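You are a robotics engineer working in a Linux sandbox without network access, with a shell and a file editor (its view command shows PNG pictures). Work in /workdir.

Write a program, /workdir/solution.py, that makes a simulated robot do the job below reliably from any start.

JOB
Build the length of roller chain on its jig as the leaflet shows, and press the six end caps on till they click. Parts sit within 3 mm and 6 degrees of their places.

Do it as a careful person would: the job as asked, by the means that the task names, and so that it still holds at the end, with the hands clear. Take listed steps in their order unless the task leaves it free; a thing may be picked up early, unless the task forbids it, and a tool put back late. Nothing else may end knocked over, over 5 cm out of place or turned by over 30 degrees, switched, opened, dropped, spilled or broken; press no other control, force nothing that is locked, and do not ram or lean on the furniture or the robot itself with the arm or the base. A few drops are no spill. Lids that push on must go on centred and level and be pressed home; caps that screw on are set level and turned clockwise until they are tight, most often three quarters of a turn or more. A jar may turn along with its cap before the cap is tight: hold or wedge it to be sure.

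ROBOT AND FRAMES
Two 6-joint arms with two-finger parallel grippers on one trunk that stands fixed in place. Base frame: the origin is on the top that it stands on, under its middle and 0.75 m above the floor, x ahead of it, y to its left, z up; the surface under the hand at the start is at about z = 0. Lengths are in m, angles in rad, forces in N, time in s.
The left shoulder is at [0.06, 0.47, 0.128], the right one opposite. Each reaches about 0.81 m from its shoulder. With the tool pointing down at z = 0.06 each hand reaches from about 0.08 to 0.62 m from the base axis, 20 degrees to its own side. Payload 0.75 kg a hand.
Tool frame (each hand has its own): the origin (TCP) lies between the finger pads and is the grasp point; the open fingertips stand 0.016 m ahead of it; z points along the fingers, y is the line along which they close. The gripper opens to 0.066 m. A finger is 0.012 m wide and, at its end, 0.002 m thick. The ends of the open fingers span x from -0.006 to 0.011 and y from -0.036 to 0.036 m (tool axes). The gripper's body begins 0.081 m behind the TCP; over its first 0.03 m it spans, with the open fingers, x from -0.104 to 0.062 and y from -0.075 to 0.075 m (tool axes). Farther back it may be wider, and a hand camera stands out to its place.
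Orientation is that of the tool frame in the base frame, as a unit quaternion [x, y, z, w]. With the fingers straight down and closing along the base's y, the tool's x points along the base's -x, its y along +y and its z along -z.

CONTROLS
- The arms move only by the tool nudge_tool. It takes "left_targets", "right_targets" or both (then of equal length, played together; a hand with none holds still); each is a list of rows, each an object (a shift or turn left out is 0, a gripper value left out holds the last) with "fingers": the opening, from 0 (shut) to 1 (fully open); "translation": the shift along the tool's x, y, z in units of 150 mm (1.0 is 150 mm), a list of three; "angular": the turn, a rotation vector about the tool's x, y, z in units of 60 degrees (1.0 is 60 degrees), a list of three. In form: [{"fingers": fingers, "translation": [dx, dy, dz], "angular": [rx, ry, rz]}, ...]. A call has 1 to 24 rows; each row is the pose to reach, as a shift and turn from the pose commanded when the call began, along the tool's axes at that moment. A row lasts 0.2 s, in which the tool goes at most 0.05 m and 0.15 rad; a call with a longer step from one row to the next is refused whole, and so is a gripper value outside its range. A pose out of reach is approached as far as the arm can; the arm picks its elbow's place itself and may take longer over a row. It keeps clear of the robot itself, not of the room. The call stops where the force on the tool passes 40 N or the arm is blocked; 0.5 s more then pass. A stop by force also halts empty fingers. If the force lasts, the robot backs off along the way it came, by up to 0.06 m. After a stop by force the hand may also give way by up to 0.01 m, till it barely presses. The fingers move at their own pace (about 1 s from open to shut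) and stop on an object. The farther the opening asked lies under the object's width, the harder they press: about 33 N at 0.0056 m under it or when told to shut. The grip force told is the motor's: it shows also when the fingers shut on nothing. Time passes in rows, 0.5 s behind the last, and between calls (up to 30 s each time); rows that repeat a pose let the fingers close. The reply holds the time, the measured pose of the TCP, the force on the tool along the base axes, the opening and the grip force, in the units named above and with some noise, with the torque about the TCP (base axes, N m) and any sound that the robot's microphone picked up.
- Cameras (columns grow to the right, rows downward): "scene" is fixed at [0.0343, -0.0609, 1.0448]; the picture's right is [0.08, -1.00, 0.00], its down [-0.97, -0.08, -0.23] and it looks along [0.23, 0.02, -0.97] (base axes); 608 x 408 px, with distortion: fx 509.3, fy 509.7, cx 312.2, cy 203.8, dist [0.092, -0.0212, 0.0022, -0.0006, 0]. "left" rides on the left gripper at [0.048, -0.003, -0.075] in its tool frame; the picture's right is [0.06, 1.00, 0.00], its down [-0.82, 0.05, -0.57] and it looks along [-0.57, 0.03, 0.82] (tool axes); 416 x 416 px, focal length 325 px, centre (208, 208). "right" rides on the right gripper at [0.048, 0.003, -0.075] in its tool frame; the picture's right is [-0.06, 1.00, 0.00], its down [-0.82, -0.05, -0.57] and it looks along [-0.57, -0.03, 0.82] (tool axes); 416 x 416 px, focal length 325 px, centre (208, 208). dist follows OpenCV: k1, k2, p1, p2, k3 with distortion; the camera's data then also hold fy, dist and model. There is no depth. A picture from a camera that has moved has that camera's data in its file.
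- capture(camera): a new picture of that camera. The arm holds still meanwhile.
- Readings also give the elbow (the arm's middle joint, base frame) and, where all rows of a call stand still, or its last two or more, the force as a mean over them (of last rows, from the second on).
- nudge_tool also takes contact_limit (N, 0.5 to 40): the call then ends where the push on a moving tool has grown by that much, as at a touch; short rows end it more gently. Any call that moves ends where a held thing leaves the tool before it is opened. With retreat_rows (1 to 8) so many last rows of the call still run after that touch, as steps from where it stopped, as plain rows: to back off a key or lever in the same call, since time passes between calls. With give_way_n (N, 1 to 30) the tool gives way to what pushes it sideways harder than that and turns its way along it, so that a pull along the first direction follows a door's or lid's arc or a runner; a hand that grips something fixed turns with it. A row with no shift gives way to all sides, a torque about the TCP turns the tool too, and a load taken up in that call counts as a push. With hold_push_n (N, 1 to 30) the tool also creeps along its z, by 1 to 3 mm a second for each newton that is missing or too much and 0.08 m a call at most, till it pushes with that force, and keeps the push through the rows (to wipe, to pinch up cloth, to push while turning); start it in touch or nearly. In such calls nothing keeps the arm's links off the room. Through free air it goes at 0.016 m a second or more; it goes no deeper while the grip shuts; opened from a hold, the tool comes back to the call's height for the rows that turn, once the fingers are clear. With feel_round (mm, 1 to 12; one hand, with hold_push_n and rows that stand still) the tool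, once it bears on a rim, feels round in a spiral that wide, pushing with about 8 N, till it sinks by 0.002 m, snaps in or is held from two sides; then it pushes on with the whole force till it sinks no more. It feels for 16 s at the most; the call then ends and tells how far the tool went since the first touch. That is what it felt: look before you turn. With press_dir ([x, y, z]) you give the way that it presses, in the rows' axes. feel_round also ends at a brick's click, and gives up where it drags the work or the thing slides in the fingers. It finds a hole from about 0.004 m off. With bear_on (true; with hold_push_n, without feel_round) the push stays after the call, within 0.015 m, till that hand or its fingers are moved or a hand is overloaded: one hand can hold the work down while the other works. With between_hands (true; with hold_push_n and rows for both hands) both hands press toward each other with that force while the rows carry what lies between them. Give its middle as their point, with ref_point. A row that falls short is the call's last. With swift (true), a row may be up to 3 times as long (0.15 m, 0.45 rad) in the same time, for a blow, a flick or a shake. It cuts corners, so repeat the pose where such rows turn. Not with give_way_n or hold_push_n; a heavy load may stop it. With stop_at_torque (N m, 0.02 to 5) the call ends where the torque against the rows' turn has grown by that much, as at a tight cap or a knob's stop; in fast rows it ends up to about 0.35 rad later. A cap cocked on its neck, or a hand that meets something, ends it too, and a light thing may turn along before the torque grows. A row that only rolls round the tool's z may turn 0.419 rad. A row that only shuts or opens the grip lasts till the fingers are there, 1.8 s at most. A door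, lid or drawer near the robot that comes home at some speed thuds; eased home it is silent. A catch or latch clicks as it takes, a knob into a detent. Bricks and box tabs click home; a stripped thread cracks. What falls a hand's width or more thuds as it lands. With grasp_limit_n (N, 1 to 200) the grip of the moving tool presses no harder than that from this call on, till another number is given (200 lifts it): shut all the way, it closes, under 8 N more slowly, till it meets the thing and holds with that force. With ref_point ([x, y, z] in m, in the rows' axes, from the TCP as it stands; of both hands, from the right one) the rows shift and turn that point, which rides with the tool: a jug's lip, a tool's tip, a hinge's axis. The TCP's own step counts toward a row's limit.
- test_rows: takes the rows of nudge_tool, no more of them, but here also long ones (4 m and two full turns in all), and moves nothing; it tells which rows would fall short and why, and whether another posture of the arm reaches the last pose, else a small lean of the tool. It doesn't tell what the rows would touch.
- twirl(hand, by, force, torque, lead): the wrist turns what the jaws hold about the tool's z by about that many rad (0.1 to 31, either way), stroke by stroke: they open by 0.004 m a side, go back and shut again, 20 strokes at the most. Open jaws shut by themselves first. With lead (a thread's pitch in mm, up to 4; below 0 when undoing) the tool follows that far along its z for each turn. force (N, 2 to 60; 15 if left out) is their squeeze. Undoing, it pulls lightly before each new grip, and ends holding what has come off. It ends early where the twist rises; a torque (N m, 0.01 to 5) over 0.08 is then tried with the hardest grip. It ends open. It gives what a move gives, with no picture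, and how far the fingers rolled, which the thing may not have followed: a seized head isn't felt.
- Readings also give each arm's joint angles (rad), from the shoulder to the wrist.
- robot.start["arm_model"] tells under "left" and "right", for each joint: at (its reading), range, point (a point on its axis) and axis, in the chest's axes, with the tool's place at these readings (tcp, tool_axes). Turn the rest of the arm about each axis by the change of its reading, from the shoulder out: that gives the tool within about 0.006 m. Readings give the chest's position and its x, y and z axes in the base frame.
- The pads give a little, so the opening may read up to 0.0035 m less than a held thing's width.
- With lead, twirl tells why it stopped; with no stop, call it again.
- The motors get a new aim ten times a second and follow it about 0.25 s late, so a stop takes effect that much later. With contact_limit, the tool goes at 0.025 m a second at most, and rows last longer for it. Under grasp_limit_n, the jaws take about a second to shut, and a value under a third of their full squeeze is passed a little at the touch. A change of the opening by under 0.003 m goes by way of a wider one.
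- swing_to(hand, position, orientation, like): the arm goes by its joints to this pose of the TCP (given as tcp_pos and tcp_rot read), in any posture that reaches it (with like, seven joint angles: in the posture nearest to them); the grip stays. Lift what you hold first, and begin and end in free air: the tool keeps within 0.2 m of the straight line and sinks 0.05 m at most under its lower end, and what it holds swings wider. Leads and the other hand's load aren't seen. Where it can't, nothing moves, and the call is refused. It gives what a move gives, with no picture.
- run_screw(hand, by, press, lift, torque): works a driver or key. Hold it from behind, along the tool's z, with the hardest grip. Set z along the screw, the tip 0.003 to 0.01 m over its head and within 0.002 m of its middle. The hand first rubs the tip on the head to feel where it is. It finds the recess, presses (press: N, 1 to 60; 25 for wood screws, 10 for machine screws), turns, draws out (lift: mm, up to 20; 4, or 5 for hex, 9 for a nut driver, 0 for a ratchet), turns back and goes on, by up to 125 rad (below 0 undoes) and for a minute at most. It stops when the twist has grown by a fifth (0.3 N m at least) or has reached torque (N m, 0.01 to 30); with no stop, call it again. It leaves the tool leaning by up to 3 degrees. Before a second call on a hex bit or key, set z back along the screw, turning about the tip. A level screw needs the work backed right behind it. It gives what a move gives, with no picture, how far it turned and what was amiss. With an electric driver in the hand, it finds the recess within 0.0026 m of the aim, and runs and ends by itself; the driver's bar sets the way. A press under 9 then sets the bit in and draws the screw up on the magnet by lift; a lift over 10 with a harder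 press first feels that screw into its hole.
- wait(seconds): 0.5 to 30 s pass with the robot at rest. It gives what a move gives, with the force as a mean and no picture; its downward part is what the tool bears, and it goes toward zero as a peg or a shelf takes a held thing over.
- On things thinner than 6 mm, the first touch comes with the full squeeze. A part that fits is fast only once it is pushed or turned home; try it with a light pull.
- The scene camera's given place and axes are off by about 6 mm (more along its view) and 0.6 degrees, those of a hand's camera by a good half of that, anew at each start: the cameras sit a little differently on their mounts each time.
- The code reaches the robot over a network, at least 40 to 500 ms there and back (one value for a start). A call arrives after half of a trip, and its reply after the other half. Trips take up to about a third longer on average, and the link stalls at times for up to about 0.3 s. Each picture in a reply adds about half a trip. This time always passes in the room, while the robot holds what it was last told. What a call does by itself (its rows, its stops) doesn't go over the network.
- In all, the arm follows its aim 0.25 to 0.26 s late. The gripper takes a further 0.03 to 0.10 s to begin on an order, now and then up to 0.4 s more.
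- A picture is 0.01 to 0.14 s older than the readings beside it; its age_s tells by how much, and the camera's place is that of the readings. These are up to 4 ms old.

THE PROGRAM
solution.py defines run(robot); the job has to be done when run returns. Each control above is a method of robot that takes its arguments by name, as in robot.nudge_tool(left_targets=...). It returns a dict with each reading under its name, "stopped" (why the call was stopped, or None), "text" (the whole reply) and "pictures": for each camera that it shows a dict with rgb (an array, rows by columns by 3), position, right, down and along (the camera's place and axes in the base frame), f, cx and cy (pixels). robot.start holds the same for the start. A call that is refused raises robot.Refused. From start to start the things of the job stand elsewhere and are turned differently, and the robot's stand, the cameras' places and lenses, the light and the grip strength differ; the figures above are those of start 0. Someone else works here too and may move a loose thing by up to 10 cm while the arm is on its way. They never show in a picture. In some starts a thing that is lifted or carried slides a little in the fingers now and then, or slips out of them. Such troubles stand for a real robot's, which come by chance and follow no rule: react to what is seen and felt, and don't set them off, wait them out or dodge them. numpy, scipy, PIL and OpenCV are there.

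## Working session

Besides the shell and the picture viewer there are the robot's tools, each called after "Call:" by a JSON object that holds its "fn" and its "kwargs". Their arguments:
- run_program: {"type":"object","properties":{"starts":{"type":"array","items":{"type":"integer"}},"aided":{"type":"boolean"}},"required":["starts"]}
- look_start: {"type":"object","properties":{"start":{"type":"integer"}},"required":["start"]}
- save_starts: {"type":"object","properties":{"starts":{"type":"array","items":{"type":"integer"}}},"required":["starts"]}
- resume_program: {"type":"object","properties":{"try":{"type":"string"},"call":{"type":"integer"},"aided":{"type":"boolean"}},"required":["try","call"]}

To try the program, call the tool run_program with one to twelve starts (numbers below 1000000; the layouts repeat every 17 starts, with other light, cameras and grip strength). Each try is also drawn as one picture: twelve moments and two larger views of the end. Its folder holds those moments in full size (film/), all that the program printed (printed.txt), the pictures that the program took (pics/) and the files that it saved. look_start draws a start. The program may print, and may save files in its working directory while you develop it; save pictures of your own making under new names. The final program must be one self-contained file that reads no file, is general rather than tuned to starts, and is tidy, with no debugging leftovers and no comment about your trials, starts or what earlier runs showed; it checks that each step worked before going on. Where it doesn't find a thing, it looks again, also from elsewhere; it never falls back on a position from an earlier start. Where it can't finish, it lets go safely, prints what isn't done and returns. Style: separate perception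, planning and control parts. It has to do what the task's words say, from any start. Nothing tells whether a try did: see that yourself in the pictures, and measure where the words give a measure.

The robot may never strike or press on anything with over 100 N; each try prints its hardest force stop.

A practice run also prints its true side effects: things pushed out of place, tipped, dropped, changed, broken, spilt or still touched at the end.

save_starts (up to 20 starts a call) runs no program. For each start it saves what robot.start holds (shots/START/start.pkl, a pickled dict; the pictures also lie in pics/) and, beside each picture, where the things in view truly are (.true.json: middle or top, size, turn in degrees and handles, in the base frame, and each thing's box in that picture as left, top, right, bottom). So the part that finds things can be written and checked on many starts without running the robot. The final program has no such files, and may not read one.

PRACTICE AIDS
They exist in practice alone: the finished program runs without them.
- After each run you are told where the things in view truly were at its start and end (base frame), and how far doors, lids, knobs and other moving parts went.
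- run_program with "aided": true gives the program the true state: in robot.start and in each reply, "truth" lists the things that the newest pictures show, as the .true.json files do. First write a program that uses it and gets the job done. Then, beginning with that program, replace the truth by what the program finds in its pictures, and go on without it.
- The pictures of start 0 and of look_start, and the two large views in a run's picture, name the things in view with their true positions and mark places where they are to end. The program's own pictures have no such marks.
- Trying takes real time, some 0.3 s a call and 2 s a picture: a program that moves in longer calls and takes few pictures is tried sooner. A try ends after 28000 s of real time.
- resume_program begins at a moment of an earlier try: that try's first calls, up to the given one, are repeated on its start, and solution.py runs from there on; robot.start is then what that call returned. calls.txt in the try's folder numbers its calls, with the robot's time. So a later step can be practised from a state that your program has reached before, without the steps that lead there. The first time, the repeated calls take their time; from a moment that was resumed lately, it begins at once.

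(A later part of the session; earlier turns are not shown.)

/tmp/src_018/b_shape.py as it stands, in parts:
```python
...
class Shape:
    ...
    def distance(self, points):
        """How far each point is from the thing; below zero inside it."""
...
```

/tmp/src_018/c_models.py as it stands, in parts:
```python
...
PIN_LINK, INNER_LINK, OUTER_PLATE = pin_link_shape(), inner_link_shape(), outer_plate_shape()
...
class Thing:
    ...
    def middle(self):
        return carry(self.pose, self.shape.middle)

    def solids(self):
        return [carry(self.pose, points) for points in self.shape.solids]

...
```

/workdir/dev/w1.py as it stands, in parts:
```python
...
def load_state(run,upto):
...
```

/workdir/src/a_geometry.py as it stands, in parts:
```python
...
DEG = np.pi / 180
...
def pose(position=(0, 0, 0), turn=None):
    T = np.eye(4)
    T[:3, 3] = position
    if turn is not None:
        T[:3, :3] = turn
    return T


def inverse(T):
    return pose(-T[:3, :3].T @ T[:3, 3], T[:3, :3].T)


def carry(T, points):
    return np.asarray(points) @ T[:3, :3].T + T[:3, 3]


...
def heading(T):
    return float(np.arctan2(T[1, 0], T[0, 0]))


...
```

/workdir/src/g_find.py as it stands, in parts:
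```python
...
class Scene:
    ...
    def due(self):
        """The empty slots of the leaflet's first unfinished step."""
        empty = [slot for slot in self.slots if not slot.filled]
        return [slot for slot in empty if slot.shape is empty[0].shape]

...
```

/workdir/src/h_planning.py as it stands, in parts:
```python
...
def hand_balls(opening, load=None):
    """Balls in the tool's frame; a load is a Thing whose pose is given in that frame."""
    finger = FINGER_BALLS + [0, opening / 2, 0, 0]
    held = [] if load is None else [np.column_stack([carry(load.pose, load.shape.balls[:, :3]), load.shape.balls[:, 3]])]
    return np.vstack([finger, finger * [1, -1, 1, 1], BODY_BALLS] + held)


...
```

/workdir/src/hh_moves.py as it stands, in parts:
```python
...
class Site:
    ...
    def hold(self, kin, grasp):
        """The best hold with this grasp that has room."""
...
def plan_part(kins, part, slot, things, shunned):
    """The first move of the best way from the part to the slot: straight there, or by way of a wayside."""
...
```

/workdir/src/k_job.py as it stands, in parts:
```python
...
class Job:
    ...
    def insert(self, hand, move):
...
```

```bash
cd /workdir; cat src/k_job.py src/f_calibration.py; cat dev/build.sh dev/devwrap.py 2>/dev/null | head -80
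```

```text
# ======================================================================================================
# The job
# ======================================================================================================

# What to keep clear of before the table has been seen: the parts, and wherever the leaflet and the wall may be.
UNSEEN_PARTS = Thing(block_shape('parts', 700, 1400, 165), pose([0.3, 0, 0]))
UNSEEN_LEAFLET = Thing(block_shape('leaflet', 300, 640, 340), pose([0.41, 0, 0], rot_y(12 * DEG)) @ pose([0.15, 0, 0]))
WALL = block_shape('wall', 1500, 200, 1000)
SWEEP = [(0.45, 0.54), (0.3, 0.54), (0.21, 0.54), (0.21, 0.42), (0.3, 0.42), (0.45, 0.42), (0.45, 0.3), (0.3, 0.3),
         (0.17, 0.33), (0.07, 0.28), (0.15, 0.18), (0.3, 0.18), (0.45, 0.18), (0.45, 0.06), (0.3, 0.06), (0.15, 0.06)]
MOST_SETBACKS, MOST_SEARCHES, MOST_MOVES = 5, 2, 45
SEATED, SURELY_SEATED = 0.17, 0.3


class Job:
    def __init__(self, robot):
        self.robot, self.rig = robot, Rig(robot, Hand)
        self.hands = self.rig.arms
        self.kins = [hand.kin for hand in self.hands]
        self.scene = None
        self.shunned = []           # the poses of the tool at which something went wrong
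        self.latest = None          # the part that was last set down on its way, and its slot
        self.tried = None           # the slot at which a part was last let go or lost
        self.doubted = []           # the things that have seemed to be gone from their places

    def obstacles(self, unsure=False):
        if self.scene is None:
            return [UNSEEN_PARTS, UNSEEN_LEAFLET, Thing(WALL, pose([0.3, 0.72, 0]))]
        return self.scene.things + [Thing(WALL, pose([0.3, self.scene.jig.pose[1, 3] + 0.78, 0]))] \
            + [UNSEEN_PARTS] * unsure + [UNSEEN_LEAFLET] * (self.scene.leaflet is None)

    def use(self, kin):
        """The hand of this arm, once the other one is out of its way."""
        for hand in self.hands:
            if hand.kin is not kin:
                hand.park(self.obstacles())
        return self.hands[self.kins.index(kin)]

    def look_over(self, targets, views):
        """Adds a view of each target, taken by the nearer hand."""
        for kin in self.kins:
            for target in targets:
                if (target[1] < 0) == (kin.side == 'right'):
                    views += self.use(kin).look_at(target, self.obstacles(True), views)

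    def calibrate(self, views):
        """Finds the jig and the arms' errors, with more views of the jig from all sides."""
        sightings = [(view, local) for view in views if abs(view.eye[1]) < 0.35
                     for local in [sight_jig(view)] if local is not None]
        expect(sightings, 'the jig does not show')
        for kin, turn in itertools.product(self.kins, range(9)):
            jig = rough_calibration(sightings, self.kins)
            for view in views:
                view.place(view.nudge)
            for view in self.use(kin).look_at(carry(jig.pose, [0.02 * (-1) ** turn, 0, 0.02]), self.obstacles(),
                                              [view for view in views if view.kin is kin],
                                              LOOK_HEIGHT + 0.045 * (turn % 3 == 2), tilts=(5, 20, 35, 48), roll_worth=0.5):
                views.append(view)
                sightings += [(view, local) for local in [sight_jig(view)] if local is not None]
        jig = rough_calibration(sightings, self.kins)
        fine_calibration(views, [jig], self.kins)
        scene = Scene(jig)
        scene.find_fixtures(views)
        fine_calibration(views, scene.fixtures, self.kins)
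        shares = [support([view for view, _ in sightings if view.kin is kin], jig)[0] for kin in self.kins]
        note('calibrated', len(sightings), shares, jig.pose[:3, 3] * 1000, heading(jig.pose) / DEG)
        expect(min(shares) > SURE, 'the views of the jig do not agree')
        self.scene = Scene(jig)
        note('errors', {kin.side: kin.errors.tolist() for kin in self.kins}, jig.pose.tolist())

    def survey(self):
        """Finds out where everything is."""
        jitter = CHANCE.uniform(-0.02, 0.02, 2) * bool(self.scene)
        views = []
        self.look_over([np.r_[(spot + jitter) * [1, side], 0] for side in (1, -1) for spot in SWEEP], views)
        if self.scene is None:
            self.calibrate(views)
        scene = self.scene
        scene.find_fixtures(views)
        scene.forget_moved_parts(views)
        scene.find_parts(views)
        if self.tried is not None and not self.tried.filled and scene.lacks(self.tried.shape):
            self.tried.filled = self.seat_score(self.tried) > SURELY_SEATED
        for _ in range(MOST_SEARCHES):
            note('found', [sum(part.shape is step[0] for part in scene.loose) for step in STEPS], len(scene.trays))
            if scene.complete:
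                break
            self.look_over([spot for spot in scene.spots(views)[:4] for _ in range(2)] + scene.blind_spots(views)[:6], views)
            scene.find_parts(views)
            scene.find_odd_parts(views)

    def plan(self, slots):
        """The next move, planned for the part as it shows from close by, and those views of it."""
        move = plan_step(self.kins, self.scene, slots, self.obstacles(), self.shunned, self.latest)
        expect(move is not None, 'no %s is found within reach' % slots[0].shape.name)
        part, slot, before = move.part, move.slot, move.part.pose
        views = self.use(move.kin).look_round(part.middle, self.obstacles(), tilts=(14, 26, 38))
        strays = [thing for thing in self.scene.strays(views) if thing not in self.doubted]
        self.doubted += strays
        expect(not strays, 'something has moved: ' + ', '.join(thing.shape.name for thing in strays))
        expect(views and self.scene.follow(views, part), 'the %s is not where it was' % part.shape.name)
        note('side', round(part.share, 2), to_twist(inverse(before) @ part.pose) * [1000, 1000, 1000, 57, 57, 57])
        if norm(carry(before, part.shape.corners) - carry(part.pose, part.shape.corners)).max() > 4 * MM:
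            move = plan_part(self.kins, part, slot, self.obstacles(), self.shunned)
            expect(move.kin is not None, 'the %s cannot be reached' % part.shape.name)
        return move, views

    def pick(self, hand, move, views):
        part, hold = move.part, move.start.hold(move.kin, move.grasp)
        grip = inverse(move.start.pose) @ hold.pose @ move.grasp.pose
        self.shunned.append((hand.side, part.pose @ grip))
        hand.come_down(shifted(part.pose @ grip, 0.028 * UP), self.obstacles(), hold.opening)
        close, before = hand.look(), part.pose
        self.scene.follow(views + [close], part)
        share, amount = support([close], part, self.scene.things)
        note('close', round(part.share, 2), round(share, 2), int(amount), to_twist(inverse(before) @ part.pose) * [1000, 1000, 1000, 57, 57, 57])
        expect(share > DOUBTFUL or amount < 15, 'the %s is not where it was' % part.shape.name)
        hand.take(part.pose @ grip, move.grasp, part.shape)
        self.scene.loose.remove(part)
        expect(hand.line(shifted(hand.tool, 0.028 * UP), 4 * MM), 'stopped while lifting')
        self.shunned.pop()

    def bring(self, hand, move):
        """Brings the held part over the move's end. Returns the hold there, as the part now lies in the fingers."""
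        hold = move.end.hold(move.kin, move.grasp)
        hand.come_down(hand.goal(hold.pose, move.end.lift), self.obstacles(), hand.opening)
        expect(hand.look_at_load() or move.end.slot is None, 'the %s does not show in the fingers' % hand.held.shape.name)
        hold = move.end.try_hold(hand.kin, hold.pose, inverse(hand.held.pose), hold.opening, 2 * MM)
        expect(hold.pose is not None, 'the %s lies badly in the fingers' % hand.held.shape.name)
        return hold

    def set_down(self, hand, move):
        hold = self.bring(hand, move)
        hand.settle(hand.goal(hold.pose, hold.short), hand.feet(hold.pose), below=1.5 * MM)
        part = Thing(hand.held.shape, hold.pose)
        self.scene.loose.append(part)
        hand.release(hold.opening)
        return part

    def insert(self, hand, move):
        slot = self.tried = move.slot
        self.shunned.append((hand.side, hand.goal(move.end.hold(move.kin, move.grasp).pose)))
        hold = self.bring(hand, move)
        self.rig.clicks = 0
        hand.enter(hold.pose, slot.depth)
        self.shunned.pop()
        slot.filled = True
        if slot.shape is END_CAP:
            slot.home = hand.press(hand.goal(hold.pose), 15 * MM)
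        else:
            hand.slide_down(hand.goal(hold.pose, hold.short or -1.5 * MM))
        hand.release(hold.opening)

    def seat_score(self, slot):
        """Looks from two sides how well a part shows on the slot's seat."""
        hands = sorted(self.hands, key=lambda hand: hand.parked)
        views = self.use(hands[0].kin).look_round(slot.middle, self.obstacles(), tilts=(38, 50), across=slot.pose[:3, 0])
        return self.scene.seat_score(views, slot)

    def press_home(self, slot):
        move = plan_press(self.kins, slot, self.obstacles())
        if move.kin is not None:
            hand, hold = self.use(move.kin), move.end.hold(move.kin, move.grasp)
            seated = hold.pose @ move.grasp.pose
            note('PRESS', slot.name, hand.side, round(move.cost, 1), hold.short * 1000)
            hand.come_down(shifted(seated, move.end.lift * UP), self.obstacles(), 0.0)
            self.rig.clicks = 0
            hand.settle(shifted(seated, (slot.depth + 2 * MM) * UP), move.grasp.pinch[None])
            hand.slide_down(shifted(seated, (hold.short or -4 * MM) * UP))
            if slot.shape is END_CAP:
                slot.home = hand.press(seated, 24 * MM)
            hand.release(0.0)

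    def check(self, slot):
        """Sees that the part in the slot is on its seat, and that a cap has clicked; presses on it if not."""
        for pressed in range(3):
            score = self.seat_score(slot)
            if score > SEATED and (slot.home or slot.shape is not END_CAP):
                slot.home = True
                return
            if pressed < 2:
                self.press_home(slot)
        slot.filled, slot.home = score > SEATED, False
        expect(slot.filled, '%s is not in its place' % slot.name)

    def fill(self, slots):
        move, views = self.plan(slots)
        hand = self.use(move.kin)
        note('MOVE', move.slot.name, hand.side, round(move.cost, 1), move.part.middle * 1000, 'slot' if move.end.slot else move.end.pose[:3, 3] * 1000, 'w', move.grasp.width * 1000, 'lean', round(np.arccos(-move.grasp.pose[2, 2]) / DEG), 'at', carry(move.grasp.pose, move.grasp.pinch) * 1000, 'deep', move.grasp.pinch[2] * 1000)
        self.pick(hand, move, views)
        if move.end.slot is None:
            self.latest = self.set_down(hand, move), move.slot
        else:
            self.insert(hand, move)

    def recover(self):
        """Gets the hands empty and clear."""
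        for hand in self.hands:
            hand.relax()
            if hand.still_holds():
                hand.rise()
                move = plan_set_down(hand.kin, hand.held, hand.grasp.width, hand.tool, self.obstacles())
                expect(move.kin is not None, 'no place to set the %s down' % hand.held.shape.name)
                self.set_down(hand, move)
            hand.held = None
            hand.rise()

    def build(self):
        self.survey()
        for _ in range(MOST_MOVES):
            if self.tried is not None and self.tried.filled:
                self.check(self.tried)
            self.tried = None
            if not self.scene.due:
                break
            self.fill(self.scene.due)

    def finish(self):
        self.recover()
        for hand in self.hands:
            hand.park(self.obstacles())

    def attempt(self, *actions):
        """Takes the actions in turn. Returns whether all of them worked out."""
        try:
            for action in actions:
                action()
            return True
        except (Setback, self.robot.Refused) as setback:
            print('Setback:', setback)
            note('SETBACK', setback)
            return False

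    def run(self):
        any(self.attempt(self.recover, self.build) for _ in range(MOST_SETBACKS))
        any(self.attempt(self.finish) for _ in range(3))
        undone = [slot.name for slot in self.scene.slots if not slot.home] if self.scene else ['the whole chain']
        print('Not done: ' + ', '.join(undone) if undone else 'The chain is built.')


def run(robot):
    Job(robot).run()


# ======================================================================================================
# Perception: the jig, and the arms' errors as the pictures of it show them
# ======================================================================================================

ACROSS = -np.pi / 2         # the jig and the trays lie roughly across the table
ON_TABLE = np.array([0.02, 0.02, 0, 0, 0, 0.1])


def sight_jig(view):
    """The jig's pose in the camera's frame, or None if the picture doesn't show it well."""
    chart = Chart(np.maximum(view.eye[:2] - 0.4, (0.03, -0.45)), np.minimum(view.eye[:2] + 0.4, (0.5, 0.45)), 2 * MM)
    if min(chart.places.shape[:2]) * chart.step < 0.3:
        return None
    score, T, scale = chart.best_outline(chart.outlines([view], JIG.high[2], 2 * MM), JIG,
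                                         ACROSS + steps(30, 3) * DEG, 1 + steps(0.12, 0.04))
    if score < 0.15:
        return None
    jig = Thing(JIG, shifted(T, (T[:3, 3] + JIG.high[2] * UP - view.eye) * (1 / scale - 1)))
    fit([view], [Guess(jig, [0.02] * 3 + [0.08] * 3)], (8, 6, 4, 3, 2))
    share, amount = support([view], jig)
    return inverse(view.pose) @ jig.pose if share > 0.7 and amount > 0.6 * len(JIG.rims) else None


def rough_calibration(sightings, arms):
    """Fits the arms' errors so that the sightings, pairs of a view and what sight_jig gave, agree on one jig."""
    for kin in arms:
        kin.errors = np.zeros(18)
    seen = np.array([view.kin.camera(view.q) @ local for view, local in sightings])
    place = np.r_[np.median(seen[:, :2, 3], 0), np.median([heading(T) for T in seen])]
    spread = np.concatenate([kin.SPREAD for kin in arms] + [[1.0, 1.0, 1.0]])
    noise = np.array([1 * MM, 1 * MM, 2 * MM, 0.02, 0.008, 0.004])
    for slack in (30, 15, 8, 5, 3, 2, 2, 2):
        jig = pose([*place[:2], 0], rot_z(place[2]))
        rows, misses = [np.diag(1 / spread)], [-np.concatenate([kin.errors for kin in arms] + [[0, 0, 0]]) / spread]
        for view, local in sightings:
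            miss = to_twist(inverse(view.kin.camera(view.q) @ local) @ jig) / noise
            J = np.zeros((6, len(spread)))
            J[:, 18 * arms.index(view.kin):][:, :18] = adjoint(inverse(local)) @ view.kin.camera_by_errors(view.q)
            J[:2, -3:-1], J[5, -1] = -jig[:2, :2].T, -1
            weight = 1 / (1 + (norm(miss) / slack / 2) ** 2)
            rows.append(J / noise[:, None] * weight)
            misses.append(miss * weight)
        change = np.linalg.lstsq(np.vstack(rows), np.concatenate(misses), rcond=None)[0]
        place = place + change[-3:]
        for i, kin in enumerate(arms):
            kin.errors = kin.errors + change[18 * i:18 * i + 18]
    return Thing(JIG, pose([*place[:2], 0], rot_z(place[2])))


def fine_calibration(views, landmarks, arms, scenery=()):
    """Fits the arms' errors and the landmarks' places to the edges in all views."""
    for reaches in ((5, 3), (2, 1.5, 1.5)):
        for view in views:
            view.reset()
        fit(views, [Guess(thing, ON_TABLE) for thing in landmarks], reaches, scenery, STEADY, arms)
    for view in views:
        view.reset()
#!/bin/bash
cd /workdir
export LC_ALL=C
if [ "$1" = final ]; then cat src/*.py | grep -v '^ *note(' > solution.py; else cat src/*.py dev/devwrap.py > solution.py; fi
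python -c "import solution" && wc -l solution.py


# ---- development logging (not part of the final program) ----
import pickle as _pickle, time as _time, traceback as _traceback
_run = run


class _Logged:
    def __init__(self, robot):
        self._robot, self.start, self.Refused = robot, robot.start, robot.Refused
        self._file, self.count = open('log.pkl', 'wb'), 0
        self._put('start', {}, robot.start)
        globals()['DEV'] = self

    def _put(self, name, arguments, reply):
        reply = dict(reply)
        reply['pictures'] = {k: dict(p, rgb=cv2.imencode('.png', np.asarray(p['rgb'], np.uint8))[1].tobytes())
                             for k, p in reply.get('pictures', {}).items()}
        if reply.get('truth'): self.truth = reply['truth']
        _pickle.dump((name, arguments, reply), self._file); self._file.flush()

    def __getattr__(self, name):
        def call(**arguments):
            reply = getattr(self._robot, name)(**arguments)
            self.count += 1
            self._put(name, arguments, reply)
            if reply.get('stopped') or 'out of reach' in reply['text']:
                note('   !!', reply.get('stopped'), [l for l in reply['text'].split('\n') if 'out of reach' in l])
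            if reply.get('heard'): note('   heard', reply['heard'])
            return reply
        return call


_notes = None


def note(*a):
    global _notes
    if _notes is None: _notes = open('notes.txt', 'w')
    print('#%d' % DEV.count, *a, file=_notes, flush=True)


def run(robot):
    np.set_printoptions(suppress=True, linewidth=200, precision=1)
    t0, c0 = _time.time(), _time.process_time()
    logged = _Logged(robot)
    try: _run(logged)
    except Exception: note(_traceback.format_exc()); raise
    finally: print('calls %d real %.0f cpu %.0f' % (logged.count, _time.time() - t0, _time.process_time() - c0))
```

```bash
cd /workdir; cat src/d_kinematics.py src/e_vision.py
```

```text
# ======================================================================================================
# Kinematics
# ======================================================================================================

SIDES = ('left', 'right')
UPPER_ARM = np.array([0.0595, 0.0, 0.3])
FOREARM, HAND_LENGTH, WRIST_REACH = 0.3, 0.2, 0.592
JOINT_LOW = np.array([-2.9, -1.72, 0.1, -2.8, 0.2, -2.9])
JOINT_HIGH = np.array([2.9, 1.17, 3.02, 2.8, 2.12, 2.9])
FULL_OPENING = 0.066


class Kinematics:
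    """One arm's joints, and how its true hand and camera stand off from what the motors read."""

    # Spread of the errors: camera mount (6), joint zeros (6), the arm's stand (6).
    SPREAD = np.r_[3 * MM, 3 * MM, 6 * MM, [0.005] * 3, 0.015, 0.02, 0.02, 0.05, 0.05, 0.05, [3 * MM] * 3, [0.008] * 3]

    def __init__(self, side):
        self.side = side
        self.sign = 1.0 if side == 'right' else -1.0
        self.shoulder = np.array([0.06, -0.47 * self.sign, 0.128])
        self.errors = np.zeros(18)
        self.given_mount = np.eye(4)

    def chain(self, q):
        """The tool's pose, and a point on each joint's axis with that axis."""
        R1 = rot_z(self.sign * q[0])
        elbow = self.shoulder + R1 @ rot_y(q[1]) @ UPPER_ARM
        R3 = R1 @ rot_y(q[1] + q[2])
        wrist = elbow + FOREARM * R3[:, 2]
        R5 = R3 @ rot_z(self.sign * q[3]) @ rot_y(q[4])
        tool = pose(wrist + HAND_LENGTH * R5[:, 2], R5 @ rot_z(self.sign * q[5]))
        points = np.array([self.shoulder, self.shoulder, elbow, wrist, wrist, wrist])
        axes = np.array([self.sign * UP, R1[:, 1], R1[:, 1], self.sign * R3[:, 2], R5[:, 1], self.sign * R5[:, 2]])
        return tool, points, axes

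    def read_pose(self, q):
        return self.chain(q)[0]

    def jacobian(self, q):
        tool, points, axes = self.chain(q)
        return np.vstack([np.cross(axes, tool[:3, 3] - points).T, axes.T])

    def stand(self):
        return pose(self.shoulder) @ from_twist(self.errors[12:]) @ pose(-self.shoulder)

    def tool(self, q):
        return self.stand() @ self.read_pose(q + self.errors[6:12])

    def mount(self):
        return self.given_mount @ from_twist(self.errors[:6])

    def camera(self, q):
        return self.tool(q) @ self.mount()

    def camera_by_errors(self, q):
        """How the camera moves, as a twist in its own frame, with each of the errors."""
        _, points, axes = self.chain(q + self.errors[6:12])
        to_camera = adjoint(inverse(self.camera(q)) @ self.stand())
        return np.hstack([np.eye(6), to_camera @ np.vstack([np.cross(points, axes).T, axes.T]),
                          to_camera @ adjoint(pose(self.shoulder))])

    def refine(self, q, position, turn, turn_noise):
        """Joint angles that agree with the coarse angle readings and with the finer readings of the pose."""
        read = self.read_pose(q)
        miss = np.r_[position - read[:3, 3], Rotation.from_matrix(turn @ read[:3, :3].T).as_rotvec()]
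        weights = np.r_[[1 / (0.12 * MM)] * 3, [1 / turn_noise] * 3]
        A = np.vstack([self.jacobian(q) * weights[:, None], np.eye(6) / 0.001])
        return q + np.linalg.lstsq(A, np.r_[miss * weights, np.zeros(6)], rcond=None)[0]

    def solve(self, T, checked=True):
        """The joint readings that bring the true tool to this pose, or None if it is out of reach."""
        T = inverse(self.stand()) @ T
        wrist = T[:3, 3] - HAND_LENGTH * T[:3, 2] - self.shoulder
        upper, distance = norm(UPPER_ARM), norm(wrist)
        if checked and not (0.13 < distance < WRIST_REACH and np.hypot(wrist[0], wrist[1]) > 0.03):
            return None
        crank = np.arctan2(UPPER_ARM[0], UPPER_ARM[2])
        bend = np.arccos(np.clip((distance ** 2 - upper ** 2 - FOREARM ** 2) / (2 * upper * FOREARM), -1, 1))
        waist = np.arctan2(wrist[1], wrist[0])
        lift = np.arctan2(np.hypot(wrist[0], wrist[1]), wrist[2]) - crank \
            - np.arctan2(FOREARM * np.sin(bend), upper + FOREARM * np.cos(bend))
        M = (rot_z(waist) @ rot_y(lift + bend + crank)).T @ T[:3, :3]
        q = np.array([self.sign * waist, lift, bend + crank, self.sign * np.arctan2(M[1, 2], M[0, 2]),
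                      np.arccos(np.clip(M[2, 2], -1, 1)), self.sign * np.arctan2(M[2, 1], -M[2, 0])])
        q -= self.errors[6:12]
        return q if not checked or (np.all(q > JOINT_LOW) and np.all(q < JOINT_HIGH)) else None


def hand_turn(azimuth, lean):
    """The fingers point down and lean towards the azimuth; the camera is behind them and looks that way."""
    return rot_z(azimuth) @ rot_y(np.pi - lean)


# ======================================================================================================
# Perception: pictures, and fitting the models to their edges
# ======================================================================================================

COLOUR_MIX = np.array([[1 / 3, 1 / 3, 1 / 3], [0.9, 0, -0.9], [-0.5, 1, -0.5]], np.float32)
FINGER_OUTLINE = np.array([[7.6, 0, 16.6], [-2, 0, 16.6], [7.9, 1.8, 16], [-19, 4.7, -30], [-31, 8, -62],
                           [16.2, 19.7, -25], [22, 33, -55], [-30, 70, -62], [20, 70, -62]]) * MM


def doubled(vectors):
    """Plane vectors with their angles doubled, so that opposite ones count alike."""
    x, y = vectors[..., 0], vectors[..., 1]
    return np.stack([x * x - y * y, 2 * x * y], -1)


def edge_field(rgb):
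    """A picture's edges: their doubled normals, which near a length of one at clear edges."""
    mixed = cv2.GaussianBlur(rgb.astype(np.float32) @ COLOUR_MIX.T, (0, 0), 0.6)
    slopes = np.stack([cv2.Sobel(mixed, -1, dx, 1 - dx, scale=1 / 8) for dx in (1, 0)], -1)
    return doubled(slopes).sum(2) / ((slopes ** 2).sum((2, 3))[..., None] + 4.0 ** 2)


def camera_pose(picture):
    axes = np.column_stack([picture['right'], picture['down'], picture['along']])
    return pose(picture['position'], Rotation.from_matrix(axes).as_matrix())


class View:
    """A hand camera's picture, with the joint angles that it was taken at."""

    def __init__(self, picture, kinematics, q, opening):
        self.kin, self.q, self.opening = kinematics, q, opening
        self.focal, self.centre = picture['f'], np.array([picture['cx'], picture['cy']]) - 0.5
        self.rgb = cv2.GaussianBlur(np.ascontiguousarray(picture['rgb'], np.uint8), (0, 0), 0.6)
        self.reset()

    def reset(self):
        """Places the camera and marks what the fingers leave free, by what is known of the arm by now."""
        self.place(np.zeros(6))
        self.fields = {}
        self.free = np.zeros(self.rgb.shape[:2], np.uint8)
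        self.free[2:-2, 2:-2] = 1
        for side in (1, -1):
            corners = self.project(carry(self.tool, (FINGER_OUTLINE + [0, self.opening / 2, 0]) * [1, side, 1]))
            cv2.fillConvexPoly(self.free, cv2.convexHull(np.round(corners).astype(np.int32)), 0)
        self.free = cv2.erode(self.free, np.ones((5, 5), np.uint8))

    def place(self, nudge):
        """Puts the camera where the arm holds it, but for a small twist."""
        self.nudge = nudge
        self.pose = self.kin.camera(self.q) @ from_twist(nudge)
        self.tool = self.pose @ inverse(self.kin.mount())
        self.eye = self.pose[:3, 3]

    def project(self, points):
        local = (points - self.eye) @ self.pose[:3, :3]
        return np.where(local[..., 2:] > 0.005, local[..., :2] / np.maximum(local[..., 2:], 0.005) * self.focal, 1e4) \
            + self.centre

    def pick(self, image, pixels):
        """The image's values at the nearest pixels."""
        last = np.array(image.shape[1::-1]) - 1
        pixels = np.clip(pixels + 0.5, 0, last).astype(int)
        return image[pixels[..., 1], pixels[..., 0]]

    def colours(self, pixels):
        flat = pixels.reshape(len(pixels), -1, 2).astype(np.float32)
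        return cv2.remap(self.rgb, flat, None, cv2.INTER_LINEAR, borderMode=cv2.BORDER_REPLICATE) \
            .reshape(pixels.shape[:-1] + (3,)).astype(np.float32)

    def shows(self, points, scenery=(), margin=0.0):
        seen = self.pick(self.free, self.project(points)) > 0
        for thing in scenery:
            if seen.any():
                seen[seen] = ~thing.hides(points[seen], self.eye, margin)
        return seen

    def edges(self, thing, scenery=()):
        """The thing's edges that are in sight: points (in its frame), their normals in the picture, which of them
        ring a dark hole (the normal points out of it), and weights."""
        points, tangents, dark, weights = thing.shape.edges(carry(inverse(thing.pose), self.eye))
        seen = self.shows(carry(thing.pose, points), [other for other in scenery if other is not thing], -0.15 * MM)
        points, tangents = points[seen], tangents[seen]
        at, along, out = self.project(carry(thing.pose, points + 0.1 * MM * np.array(
            [0 * tangents, tangents, np.cross(tangents, UP)])))
        normals = unit(along - at)[:, ::-1] * [1, -1]
        normals *= np.where(((out - at) * normals).sum(1) < 0, -1, 1)[:, None]
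        return points, normals, dark[seen], weights[seen]

    def match(self, pixels, normals, dark, reach):
        """How far along each normal the picture has an edge, and how clear that is."""
        offsets = np.arange(-np.ceil(2 * reach) - 2, np.ceil(2 * reach) + 3) / 2
        sideways = np.array([-0.8, 0, 0.8])[:, None] * (normals[:, ::-1] * [1, -1])[:, None, None]
        profile = self.colours(pixels[:, None, None] + offsets[:, None, None] * normals[:, None, None] + sideways)
        steps = (profile[:, 2:] - profile[:, :-2]).mean(2) @ COLOUR_MIX.T
        strength = np.where(dark[:, None], np.maximum(steps[..., 0], 0), norm(steps))
        before, here, after, offsets = strength[:, :-2], strength[:, 1:-1], strength[:, 2:], offsets[2:-2]
        merit = (here >= before) * (here > after) * np.sqrt(here) * np.exp(-(offsets / reach) ** 2)
        best = np.arange(len(merit)), merit.argmax(1)
        a, b, c = before[best], here[best], after[best]
        fine = np.clip(0.25 * (a - c) / np.minimum(a - 2 * b + c, -1e-6), -0.25, 0.25)
        return offsets[best[1]] + fine, (merit[best] > 0) * np.clip((b - 3) / 7, 0, 1)

    def field(self, blur):
        if blur not in self.fields:
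            field = edge_field(self.rgb) * self.free[..., None]
            self.fields[blur] = (127 * cv2.GaussianBlur(field, (0, 0), blur)).astype(np.int8)
        return self.fields[blur]

    def cover(self, solids, grow):
        """The pixels covered by the convex solids, each given by points; grown or shrunk by so many pixels."""
        mask = np.zeros_like(self.free)
        for points in solids:
            pixels = self.project(points[(points - self.eye) @ self.pose[:3, 2] > 0.01])
            if len(pixels) > 2:
                cv2.fillConvexPoly(mask, cv2.convexHull(np.round(pixels).astype(np.int32)), 1)
        return (cv2.dilate if grow > 0 else cv2.erode)(mask, np.ones((2 * abs(grow) + 1,) * 2, np.uint8)) > 0

    def oddness(self, fixtures, others):
        """How unlike the table or the fixture's top each pixel is; infinite where known things cover it."""
        free = (self.free > 0) & ~self.cover([solid for thing in others for solid in thing.solids()], 3)
        surfaces = [free & ~self.cover([solid for thing in fixtures for solid in thing.solids()], 3)]
        for thing in fixtures:
            body = thing.solids()[0]
            surfaces.append(free & self.cover([body[body[:, 2] > body[:, 2].max() - MM]], -2))
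        odd = np.full(self.free.shape, np.inf, np.float32)
        for mask in surfaces:
            if mask.sum() > 1500:
                filled = np.where(mask[..., None], self.rgb, np.median(self.rgb[mask][::7], 0).astype(np.uint8))
                around = cv2.resize(cv2.medianBlur(filled[::4, ::4], 21), mask.shape[::-1])
                unlike = np.log((filled + np.float32(12)) / (around + np.float32(12))) @ COLOUR_MIX.T
                odd[mask] = cv2.blur(np.minimum(norm(unlike * np.float32([1, 2.5, 2.5])), 0.8), (5, 5))[mask]
        return odd

    def agreement(self, pixels, normals, blur):
        """How well the picture has edges with these normals at these pixels, from -1 to 1."""
        found, wanted = self.pick(self.field(blur), pixels), doubled(normals)
        return (found[..., 0] * wanted[:, 0] + found[..., 1] * wanted[:, 1]) / 127


class Chart:
    """A grid over a part of the table, onto which pictures are laid. Its columns go along x, its rows along y."""

    def __init__(self, low, high, step):
        self.step = step
        x, y = np.meshgrid(np.arange(low[0], high[0], step), np.arange(low[1], high[1], step))
        self.places = np.dstack([x, y, 0 * x])

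    def outlines(self, views, height, blur):
        """The edges that the views show in the level at this height, as their mean over the views."""
        total, count = 0.0, 0.0
        for view in views:
            pixels = view.project(self.places + height * UP)
            seen = cv2.erode(view.pick(view.free, pixels), np.ones((3, 3), np.uint8)).astype(np.float32)[..., None]
            total, count = total + edge_field(view.colours(pixels)) * seen, count + seen
        return cv2.GaussianBlur(total / np.maximum(count, 1), (0, 0), blur / self.step)

    def best_outline(self, field, shape, yaws, scales=(1.0,)):
        """The score, pose and scale with which the shape, seen from above, best fits the field of edges."""
        points, tangents, _, weights = shape.edges(10 * UP)
        best = (-np.inf, None, None)
        for yaw, scale in itertools.product(yaws, scales):
            cells = np.round(scale * (points @ rot_z(yaw).T)[:, :2] / self.step).astype(int)
            corner = cells.min(0)
            template = np.zeros((*(np.ptp(cells, axis=0)[::-1] + 1), 2), np.float32)
            np.add.at(template, tuple((cells - corner).T[::-1]),
                      -doubled(tangents @ rot_z(yaw).T) * weights[:, None] / weights.sum())
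            _, score, _, (column, row) = cv2.minMaxLoc(cv2.matchTemplate(field, template, cv2.TM_CCORR))
            if score > best[0]:
                best = score, pose(self.places[row, column] - np.r_[corner, 0] * self.step, rot_z(yaw)), scale
        return best


class Guess:
    """A thing that is thought to lie where it is now, but for a twist about a frame with a given spread."""

    def __init__(self, thing, spread, frame=None):
        self.thing, self.spread = thing, np.array(spread, float)
        self.frame = pose(thing.middle) if frame is None else frame
        self.local = inverse(self.frame) @ thing.pose
        self.twist = np.zeros(6)

    def place(self, twist):
        self.twist = twist
        self.thing.pose = self.frame @ from_twist(twist) @ self.local

    def slopes(self, points, gradients):
        """Takes gradients by the points' places to gradients by the twist."""
        axes, pivot = self.frame[:3, :3], carry(self.frame, self.twist[:3])
        return np.hstack([gradients @ axes, np.cross(points - pivot, gradients) @ axes])


STEADY = np.array([0.25 * MM, 0.25 * MM, 0.5 * MM, 0.0008, 0.0008, 0.0008])


def fit(views, guesses, reaches, scenery=(), wobble=None, arms=()):
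    """Moves the guessed things till their edges lie on the pictures' edges, which are sought within each of the
    reaches (in pixels) in turn. With a wobble, each camera may move by so much too; with arms, their errors are
    fitted as well."""
    spreads = [guess.spread for guess in guesses] + [kin.SPREAD for kin in arms] \
        + ([] if wobble is None else [wobble] * len(views))
    slots = np.split(np.arange(sum(map(len, spreads))), np.cumsum([len(s) for s in spreads])[:-1])
    spread = np.concatenate(spreads)
    arm_slots, view_slots = dict(zip(arms, slots[len(guesses):])), slots[len(guesses) + len(arms):]
    for reach in reaches:
        sightings = []
        for (v, view), (g, guess) in itertools.product(enumerate(views), enumerate(guesses)):
            points, normals, dark, weights = view.edges(guess.thing, scenery)
            if len(points) > 3:
                pixels = view.project(carry(guess.thing.pose, points))
                offsets, clear = view.match(pixels, normals, dark, reach)
                sightings.append((v, g, points, normals, (pixels * normals).sum(1) + offsets, weights * clear))
        for scale in (0.6 * reach, 0.4 * reach, 0.3 * reach):
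            state = np.concatenate([guess.twist for guess in guesses] + [kin.errors for kin in arms]
                                   + [view.nudge for view in views if wobble is not None])
            H, b = np.zeros((len(state), len(state))), np.zeros(len(state))
            for v, g, points, normals, found, weights in sightings:
                view, points = views[v], carry(guesses[g].thing.pose, points)
                local = (points - view.eye) @ view.pose[:3, :3]
                misses = found - (view.project(points) * normals).sum(1)
                by_local = np.column_stack([normals, -(normals * local[:, :2]).sum(1) / local[:, 2]]) \
                    * view.focal / local[:, 2:]
                by_camera = np.hstack([-by_local, np.cross(by_local, local)])
                columns = [(slots[g], guesses[g].slopes(points, by_local @ view.pose[:3, :3].T))]
                if view.kin in arm_slots:
                    columns.append((arm_slots[view.kin], by_camera @ view.kin.camera_by_errors(view.q)))
                if wobble is not None:
                    columns.append((view_slots[v], by_camera))
                where, J = np.concatenate([c[0] for c in columns]), np.hstack([c[1] for c in columns])
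                weighted = J.T * weights / (1 + (misses / scale) ** 2) ** 2 / max(scale, 0.6) ** 2
                H[np.ix_(where, where)] += weighted @ J
                b[where] += weighted @ misses
            state = state + spread * np.linalg.solve(H * np.outer(spread, spread) + np.eye(len(state)),
                                                     b * spread - state / np.maximum(spread, 1e-12))
            for guess, slot in zip(guesses, slots):
                guess.place(state[slot])
            for kin, slot in arm_slots.items():
                kin.errors = state[slot]
            for v, view in enumerate(views):
                view.place(view.nudge if wobble is None else state[view_slots[v]])


def support(views, thing, scenery=()):
    """The share of the thing's edges in sight that the pictures bear out, and how much of them is in sight."""
    total = count = 0.0
    for view in views:
        points, normals, dark, weights = view.edges(thing, scenery)
        total += weights @ view.agreement(view.project(carry(thing.pose, points)), normals, 0.5)
        count += weights.sum()
    return total / max(count, 1.0), count


def search(views, shape, poses, shifts, blur, scenery=()):
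    """Tries each pose with each shift. Returns for each pose its best score and the thing so shifted, best first."""
    found = []
    for T in poses:
        thing, totals, count = Thing(shape, T), np.zeros(len(shifts)), 5.0
        for view in views:
            points, normals, _, weights = view.edges(thing, scenery)
            pixels = view.project(carry(T, points) + shifts[:, None])
            totals += view.agreement(pixels, normals, blur) @ weights
            count += weights.sum()
        found.append((totals.max() / count, Thing(shape, shifted(T, shifts[totals.argmax()]))))
    return sorted(found, key=lambda entry: -entry[0])
```

```bash
cd /workdir; cat dev/lib.py dev/w1.py dev/z1.py dev/z3.py dev/nt.sh dev/z4.py; ls /tmp/*.pkl; ls tries 2>/dev/null | tail -15; ls
```

```text
"""Loads the sources into this namespace, plus helpers for logs."""
import sys, glob, pickle, time, os
sys.path.insert(0,'/workdir/dev')
for _f in sorted(glob.glob('/workdir/src/*.py')): exec(compile(open(_f).read(),_f,'exec'))
from geo import tile
note=lambda *a: None
np.set_printoptions(suppress=True,linewidth=200,precision=2)
CAL10 = dict(left=[2.9,-0.5,-1.3,1.4,0.5,0.7, -0.8,1.4,5.4,10.7,7.5,-3.5, 5.3,1.3,2.3,2.5,-5.5,0.1],
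           right=[-2.7,1.3,0,0.5,-1.6,0.5, 10.6,-12.5,-2.5,-49.7,25.4,16.5, 2.3,1.9,1.2,-4.4,13.0,0.9])
def cam_pose(p):
    return pose(p['position'],Rotation.from_matrix(np.array([p['right'],p['down'],p['along']]).T).as_matrix())
def read_q(kin,r):
    s=kin.side
    return kin.refine(np.delete(r[s+'_joint angles'],2),np.array(r[s+'_tcp_pos']),Rotation.from_quat(r[s+'_tcp_rot']).as_matrix(),0.001)
def old_views(run,kins=None):
    L=pickle.load(open(f'/workdir/runs/{run}/log.pkl','rb'))
    if kins is None:
        kins={s:Kinematics(s) for s in SIDES}
        st=L[0][2] if 'left' in L[0][2].get('pictures',{}) else pickle.load(open('/workdir/shots/%s/start.pkl'%run.split('start')[1],'rb'))
        for s,k in kins.items(): k.given_mount=inverse(k.read_pose(read_q(k,st)))@cam_pose(st['pictures'][s])
    out=[]; last=L[0][2]
    for i,(n,kw,r) in enumerate(L):
        if n=='capture':
            s=kw['camera']
            if s=='scene': continue
            k=kins[s]; p=r['pictures'][s]; T=cam_pose(p)@inverse(k.given_mount)
            v=View(p,k,k.refine(read_q(k,last),T[:3,3],T[:3,:3],0.0001),last[s+'_opening']); v.truth=r.get('truth'); v.n=i; v.opening=last[s+'_opening']; v.raw=p['rgb']; out.append(v)
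        elif 'left_tcp_pos' in r: last=r
    return kins,out
def draw(v,things,k=1,scenery=None,mask=False,crop=None,label=None):
    im=cv2.resize(getattr(v,'raw',v.rgb),None,fx=k,fy=k,interpolation=cv2.INTER_CUBIC)
    if mask:
        m=cv2.resize(v.free,None,fx=k,fy=k,interpolation=cv2.INTER_NEAREST); im[cv2.morphologyEx(m,cv2.MORPH_GRADIENT,np.ones((2,2),np.uint8))>0]=(255,0,0)
    for t in things:
        for u in v.project(carry(t.pose,v.edges(t,things if scenery is None else scenery)[0])): cv2.circle(im,tuple(np.round(((u+0.5)*k-0.5)*16).astype(int)),8 if k<2 else 14,(0,255,0),-1,cv2.LINE_AA,4)
    if crop is not None:
        c=np.clip((v.project(np.array(crop[0]))*k).astype(int),crop[1]//2,416*k-crop[1]//2); h=crop[1]//2
        im=im[c[1]-h:c[1]+h,c[0]-h:c[0]+h]
    im=np.ascontiguousarray(im[::-1,::-1])
    cv2.putText(im,str(getattr(v,'n','')) if label is None else label,(3,14),0,0.5,(255,0,0),1)
    return im
def read_log(run,decode=True):
    d=run if os.path.isdir(run) else glob.glob(f'/workdir/runs/{run}*')[0]
    f=open(d+'/log.pkl','rb'); L=[]
    while True:
        try: n,kw,r=pickle.load(f)
        except Exception: return L
        if decode:
            for p in r['pictures'].values(): p['rgb']=cv2.imdecode(np.frombuffer(p['rgb'],np.uint8),cv2.IMREAD_COLOR)
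        L.append((n,kw,r))
def log_views(run,errors=None):
    L=read_log(run); st=L[0][2]; kins={s:Kinematics(s) for s in SIDES}; out=[]; last=st; truth={}
    for s,k in kins.items():
        k.given_mount=inverse(k.read_pose(read_q(k,st)))@cam_pose(st['pictures'][s])
        if errors is not None: k.errors=errors[s]
    for i,(n,kw,r) in enumerate(L):
        for t in r.get('truth') or []: truth[(t['name'],round(t['centre'][0]*100),round(t['centre'][1]*100))]=t
        if n=='capture' and kw['camera']!='scene':
            s=kw['camera']; k=kins[s]; p=r['pictures'][s]; T=cam_pose(p)@inverse(k.given_mount)
            v=View(p,k,k.refine(read_q(k,last),T[:3,3],T[:3,:3],0.0001),last[s+'_opening']); v.truth=r.get('truth'); v.n=i; v.raw=p['rgb']; out.append(v)
        elif 'left_tcp_pos' in r: last=r
    return kins,out,list(truth.values())
def top(a): return np.ascontiguousarray(a[::-1,::-1])
def survey(n):
    d=glob.glob(f'/workdir/runs/01[56]_start{n}')[0]
    err,J=pickle.load(open(d+'/cal.pkl','rb'))
    kins,V,truth=log_views(d,err)
    return kins,V,truth,Thing(JIG,J)
def survey2(n):
    d=glob.glob(f'/workdir/runs/01[56]_start{n}')[0]
    err,P=pickle.load(open(f'/tmp/cal2_{n}.pkl','rb'))
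    kins,V,truth=log_views(d,err)
    return kins,V,truth,[Thing(s,T) for s,T in zip((JIG,PLATE_TRAY,ROLLER_TRAY,LEAFLET),P)]
from lib import *
SH={s.name:s for s in (PIN_LINK,INNER_LINK,OUTER_PLATE,ROLLER,END_CAP,PLATE_TRAY,ROLLER_TRAY,LEAFLET)}
def load_scene(n):
    ks,J,F,Lo=pickle.load(open(f'/tmp/scene_{n}.pkl','rb'))
    kins=[Kinematics(s) for s in SIDES]
    for k in kins: k.errors,k.given_mount=ks[k.side]
    sc=Scene(Thing(JIG,J)); sc.trays=[Thing(SH[a],T) for a,T in F if a!='leaflet']; sc.leaflet=[Thing(SH[a],T) for a,T in F if a=='leaflet'][0]
    sc.loose=[Thing(SH[a],T) for a,T in Lo]
    return kins,sc
if __name__=='__main__':
  for n in map(int,sys.argv[1:]):
    kins,sc=load_scene(n); print('==',n,n%17,sc.jig.pose[:2,3]); T0=time.time()
    latest=None
    for shape,*_ in STEPS:
        for tries in range(20):
            slots=[s for s in sc.slots if s.shape is shape and not s.filled]
            if not slots or not any(p.shape is shape for p in sc.loose): break
            t0=time.time(); m=plan_step(kins,sc,slots,sc.things,[],latest)
            if m is None: print(shape.name,'NO PLAN %.1fs'%(time.time()-t0),[np.round(p.middle*1000) for p in sc.loose if p.shape is shape],[s.name for s in slots]); break
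            a,b=m.start.hold(m.kin,m.grasp),m.end.hold(m.kin,m.grasp)
            ta,tb=a.pose@m.grasp.pose,b.pose@m.grasp.pose
            if m.cost>float(os.environ.get('C',0)) or time.time()-t0>3: print('%-13s %-5s cost %.1f (g%.1f a%.1f b%.1f) from %s to %s lean %.0f/%.0f w %.0f d %.0f short %.0f  %.1fs'%(m.slot.name,m.kin.side,m.cost,m.grasp.cost,a.cost,b.cost,np.round(m.part.middle*1000),'slot' if m.end.slot else np.round(m.end.pose[:3,3]*1000),np.arccos(-ta[2,2])/DEG,np.arccos(-tb[2,2])/DEG,m.grasp.width*1000,m.grasp.pinch[2]*1000,b.short*1000,time.time()-t0))
            if m.end.slot: sc.loose.remove(m.part); m.slot.filled=True; latest=None
            else: m.part.pose=b.pose; latest=(m.part,m.slot)
    print('%.0fs'%(time.time()-T0))
def load_state(run,upto):
    ks,J,F,Lo,fl,Q=pickle.load(open(f'/tmp/state_{run}_{upto}.pkl','rb'))
    kins=[Kinematics(s) for s in SIDES]
    for k in kins: k.errors,k.given_mount=ks[k.side]
    sc=Scene(Thing(JIG,J)); sc.trays=[Thing(SH[a],T) for a,T in F if a!='leaflet']; sc.leaflet=[Thing(SH[a],T) for a,T in F if a=='leaflet'][0]
    sc.loose=[Thing(SH[a],T) for a,T in Lo]
    for s,f in zip(sc.slots,fl): s.filled=f
    return kins,sc,Q
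from rp import *
import pickle
run=sys.argv[1]; upto=int(sys.argv[2])
m,job,V=replay(run,upto)
sc=job.scene
pickle.dump(({k.side:(k.errors,k.given_mount) for k in job.kins},sc.jig.pose,[(t.shape.name,t.pose) for t in sc.trays+[sc.leaflet]],[(t.shape.name,t.pose) for t in sc.loose],[s.filled for s in sc.slots],[h.q for h in job.hands]),open(f'/tmp/state_{run}_{upto}.pkl','wb'))
from lib import *
import re,ast
np.set_printoptions(precision=1)
def run_errors(run):
    t=open(glob.glob(f'/workdir/runs/{run}*')[0]+'/notes.txt').read(); l=[x for x in t.split('\n') if ' errors {' in x][0]
    d=l[l.index('{'):l.index('}')+1]; return {k:np.array(v) for k,v in ast.literal_eval(d).items()},np.array(ast.literal_eval(l[l.index('}')+2:]))
def trace(run,side,a,b):
    err,J=run_errors(run); L=read_log(run,False); k=Kinematics(side); k.errors=err[side]; R0=None
    for i in range(a,b+1):
        n,kw,r=L[i]
        if n=='capture': print(i,'capture',[(t['centre'],t['yaw'],t['tilt']) for t in r.get('truth') or [] if t['name']==os.environ.get('P','pin link') and norm(np.array(t['centre'])[:2]-T[:2,3])<0.1]); continue
        if side+'_targets' not in kw: continue
        T=k.tool(read_q(k,r)); R0=T[:3,:3] if R0 is None else R0
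        print(i,len(kw[side+'_targets']),T[:3,3]*1000,Rotation.from_matrix(T[:3,:3]@R0.T).as_rotvec()/DEG,'open %.1f'%(r[side+'_opening']*1000),r[side+'_ft_force'],r.get('heard') or '',(r['stopped'] or '')[:30])
if __name__=='__main__': trace(sys.argv[1],sys.argv[2],int(sys.argv[3]),int(sys.argv[4]))
#!/bin/bash
# notes of a run, one line per note
python3 - "$@" <<'PY'
import sys,re,glob
t=open(glob.glob(f'/workdir/runs/{sys.argv[1]}*')[0]+'/notes.txt').read()
t=re.sub(r'\n \[',' [',t); t=re.sub(r'(\d\.\d\d)\d+',r'\1',t); t=re.sub(r' +',' ',t).replace('np.float64','').replace('[ ','[').replace(' ]',']')
print(t)
PY
from w1 import *
from z3 import run_errors
np.set_printoptions(precision=1)
kins,sc,Q=load_state('019_start119',591); err,J=run_errors('019_start119'); K,V,_=log_views('019_start119',err); V={v.n:v for v in V}
p=[t for t in sc.loose if t.shape is INNER_LINK and t.middle[1]>0][0]; print(p.middle*1000,p.pose[:3,:3],[(t.middle*1000,heading(t.pose)/DEG) for t in sc.trays])
near=[n for n in V if n>600 and norm(V[n].eye-p.middle)<0.33 and V[n].shows(p.middle[None])[0]]; print(near)
tile([draw(V[n],[p,sc.trays[0]],3,crop=(p.middle,330)) for n in (585,587,591,near[2],near[-3],near[-1]) if n in V],3)
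/tmp/aims_018_start10.pkl
/tmp/aims_018_start115.pkl
/tmp/c10.pkl
/tmp/cal10.pkl
/tmp/cal2_102.pkl
/tmp/cal2_103.pkl
/tmp/cal2_104.pkl
/tmp/cal2_105.pkl
/tmp/cal2_106.pkl
/tmp/cal2_107.pkl
/tmp/cal2_108.pkl
/tmp/cal2_109.pkl
/tmp/cal2_110.pkl
/tmp/cal2_111.pkl
/tmp/cal2_112.pkl
/tmp/cal2_113.pkl
/tmp/cal2_114.pkl
/tmp/cal2_115.pkl
/tmp/cal2_116.pkl
/tmp/cal2_117.pkl
/tmp/cal2_118.pkl
/tmp/cal3_103.pkl
/tmp/hands_018_start10.pkl
/tmp/hands_018_start115.pkl
/tmp/matches.pkl
/tmp/scene_102.pkl
/tmp/scene_103.pkl
/tmp/scene_104.pkl
/tmp/scene_105.pkl
/tmp/scene_106.pkl
/tmp/scene_107.pkl
/tmp/scene_108.pkl
/tmp/scene_109.pkl
/tmp/scene_110.pkl
/tmp/scene_111.pkl
/tmp/scene_112.pkl
/tmp/scene_113.pkl
/tmp/scene_114.pkl
/tmp/scene_115.pkl
/tmp/scene_116.pkl
/tmp/scene_117.pkl
/tmp/scene_118.pkl
/tmp/state_019_start119_591.pkl
/tmp/state_019_start129_554.pkl
/tmp/views.pkl
dev
pics
runs
shots
solution.py
src
start0
```

```bash
cd /workdir/dev; cat > /tmp/q1.py <<'E'
import sys; sys.path.insert(0,'/workdir/dev')
from w1 import *
np.set_printoptions(precision=1)
kins,sc,Q=load_state('019_start119',591)
p=[t for t in sc.loose if t.shape is INNER_LINK and t.middle[1]>0][0]
print(p.middle*1000,p.pose[:3,:3])
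tr=sc.trays[0]; print(tr.middle*1000,heading(tr.pose)/DEG)
print('gap',tr.distance(np.vstack(p.solids())).min()*1000, carry(inverse(tr.pose),carry(p.pose,np.array([[0.0237,0,0.007],[-0.0237,0,0.007]])))*1000)
m=plan_part(kins,p,sc.due[-1],sc.things,[])
print(m.cost,m.grasp.width,m.end.slot)
h=m.start.hold(m.kin,m.grasp); T=h.pose@m.grasp.pose; print(h.cost,h.opening,T)
b=hand_balls(h.opening)
g=tr.distance(carry(T,b[:,:3]))-b[:,3]; i=g.argsort()[:4]; print(g[i]*1000,b[i]*1000,carry(inverse(tr.pose)@T,b[i,:3])*1000)
E
python /tmp/q1.py; ./nt.sh 019_start119 | sed -n '/#58[0-9]/,/#80[0-9]/p' | cut -c1-220 | head -30; ./nt.sh 019_start129 | grep -n -B4 -A8 '#207' | cut -c1-200
```

```text
[217.7  82.3   7.9] [[ 1.   0.  -0.1]
 [-0.1 -0.  -1. ]
 [-0.   1.  -0. ]]
[204.8 212.7  12. ] -77.91420970022907
gap 2.336209940650688 [[136.4   8.3   7.7]
 [124.1 -37.5   8.1]]
2.029782675152475 0.0474 <lib.Slot object at 0x7f6b3d842b10>
0.15409272268085494 0.0654 [[ 0.   1.   0.   0.2]
 [ 0.9 -0.1  0.4  0.1]
 [ 0.4 -0.  -0.9  0. ]
 [ 0.   0.   0.   1. ]]
[-0.5 -0.3 -0.3  0.9] [[  6.8 -34.5  12.5   2.2]
 [  6.7 -33.7  15.6   1. ]
 [  6.8 -35.6   8.    3.6]
 [  6.9 -37.1   2.    5.2]] [[116.7 -46.7   9.3]
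 [115.7 -45.6   6.5]
 [118.3 -48.2  13.4]
 [120.4 -50.3  18.8]]
#583 seat pin link 3 0.67 0.67 0.5
#587 side 0.47 [1.8 -1.4 -1. -0. -0.6 -0.1]
#587 MOVE inner link 1 right 1.9 [217.3 82.4 8.4] slot w 47.4 lean 65 at [0. 0. 7.] deep 11.5
#591 close 0.53 0.65 62 [0.3 -0.5 0. 0.2 0.4 -0.1]
#599 take miss [-4.7 7.2 11.4] open 16.8
#600 SETBACK the fingers did not close on the inner link
#675 found [0, 1, 3, 6, 6] 2
#710 found [0, 2, 3, 6, 6] 2
#715 side 0.86 [0.1 0.2 0.1 0.1 0. 0.1]
#715 MOVE inner link 2 right 2.0 [324.4 -176.5 7.4] slot w 15.7 lean 15 at [0. 0. 7.] deep 11.5
#718 close 0.86 0.85 64 [-0.2 -0.2 0.1 0.2 -0. -0.3]
#723 take miss [0.6 0.4 0.] open 14.8
#728 in hand 0.68 [-0.4 0.8 0.8 0.1 -0.6 0.5]
#735 dip [[0.6 0.6 -3.6] [0.5 0.6 -4.1]]
#737 in hand 0.69 [-0.5 0.8 0.9 0. -0.9 0.7]
#737 enter [0. 0.] [[0.1 2. -8.4] [0. 2. -9.2]]
#741 slid 63.11 [0.3 0.1 3.5]
#749 seat inner link 2 0.46 0.46 -1.0
#749 SETBACK no inner link is found within reach
#823 found [0, 0, 3, 6, 6] 2
#860 found [0, 1, 3, 6, 6] 2
#860 SETBACK no inner link is found within reach

23-#190 seat pin link 2 0.68 0.68 0.5
24-#194 side 0.75 [-0.2 -0.2 -0.2 -0. 0. 0.]
25-#194 MOVE pin link 3 left 3.4 [353.4 7.9 72.9] slot w 37.1 lean 15 at [0. 0. 105.] deep 15.0
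26-#197 close 0.74 0.74 94 [0. -0. 0.1 0. -0. 0.]
27:#207 take miss [-0.2 -0.1 3.8] open 36.0
28-#212 in hand 0.52 [-2.1 0.2 -11.9 -1.6 -6.4 -1.4]
29-#212 SETBACK the pin link lies badly in the fingers
30-#217 in hand 0.82 [-0.3 0.7 1.9 -2.4 -8.9 -1.1]
31-#304 found [1, 2, 3, 6, 6] 2
32-#308 side 0.75 [0. -0.2 0.1 0.1 -0. 0.1]
33-#308 MOVE pin link 3 right 0.2 [360.1 1.4 72.7] slot w 37.1 lean 45 at [0. 0. 45.] deep 4.0
34-#311 close 0.77 0.82 64 [-0. -0.1 0.4 -0.1 0.1 0.1]
35-#317 take miss [-0.1 0.1 -0.7] open 36.0
```

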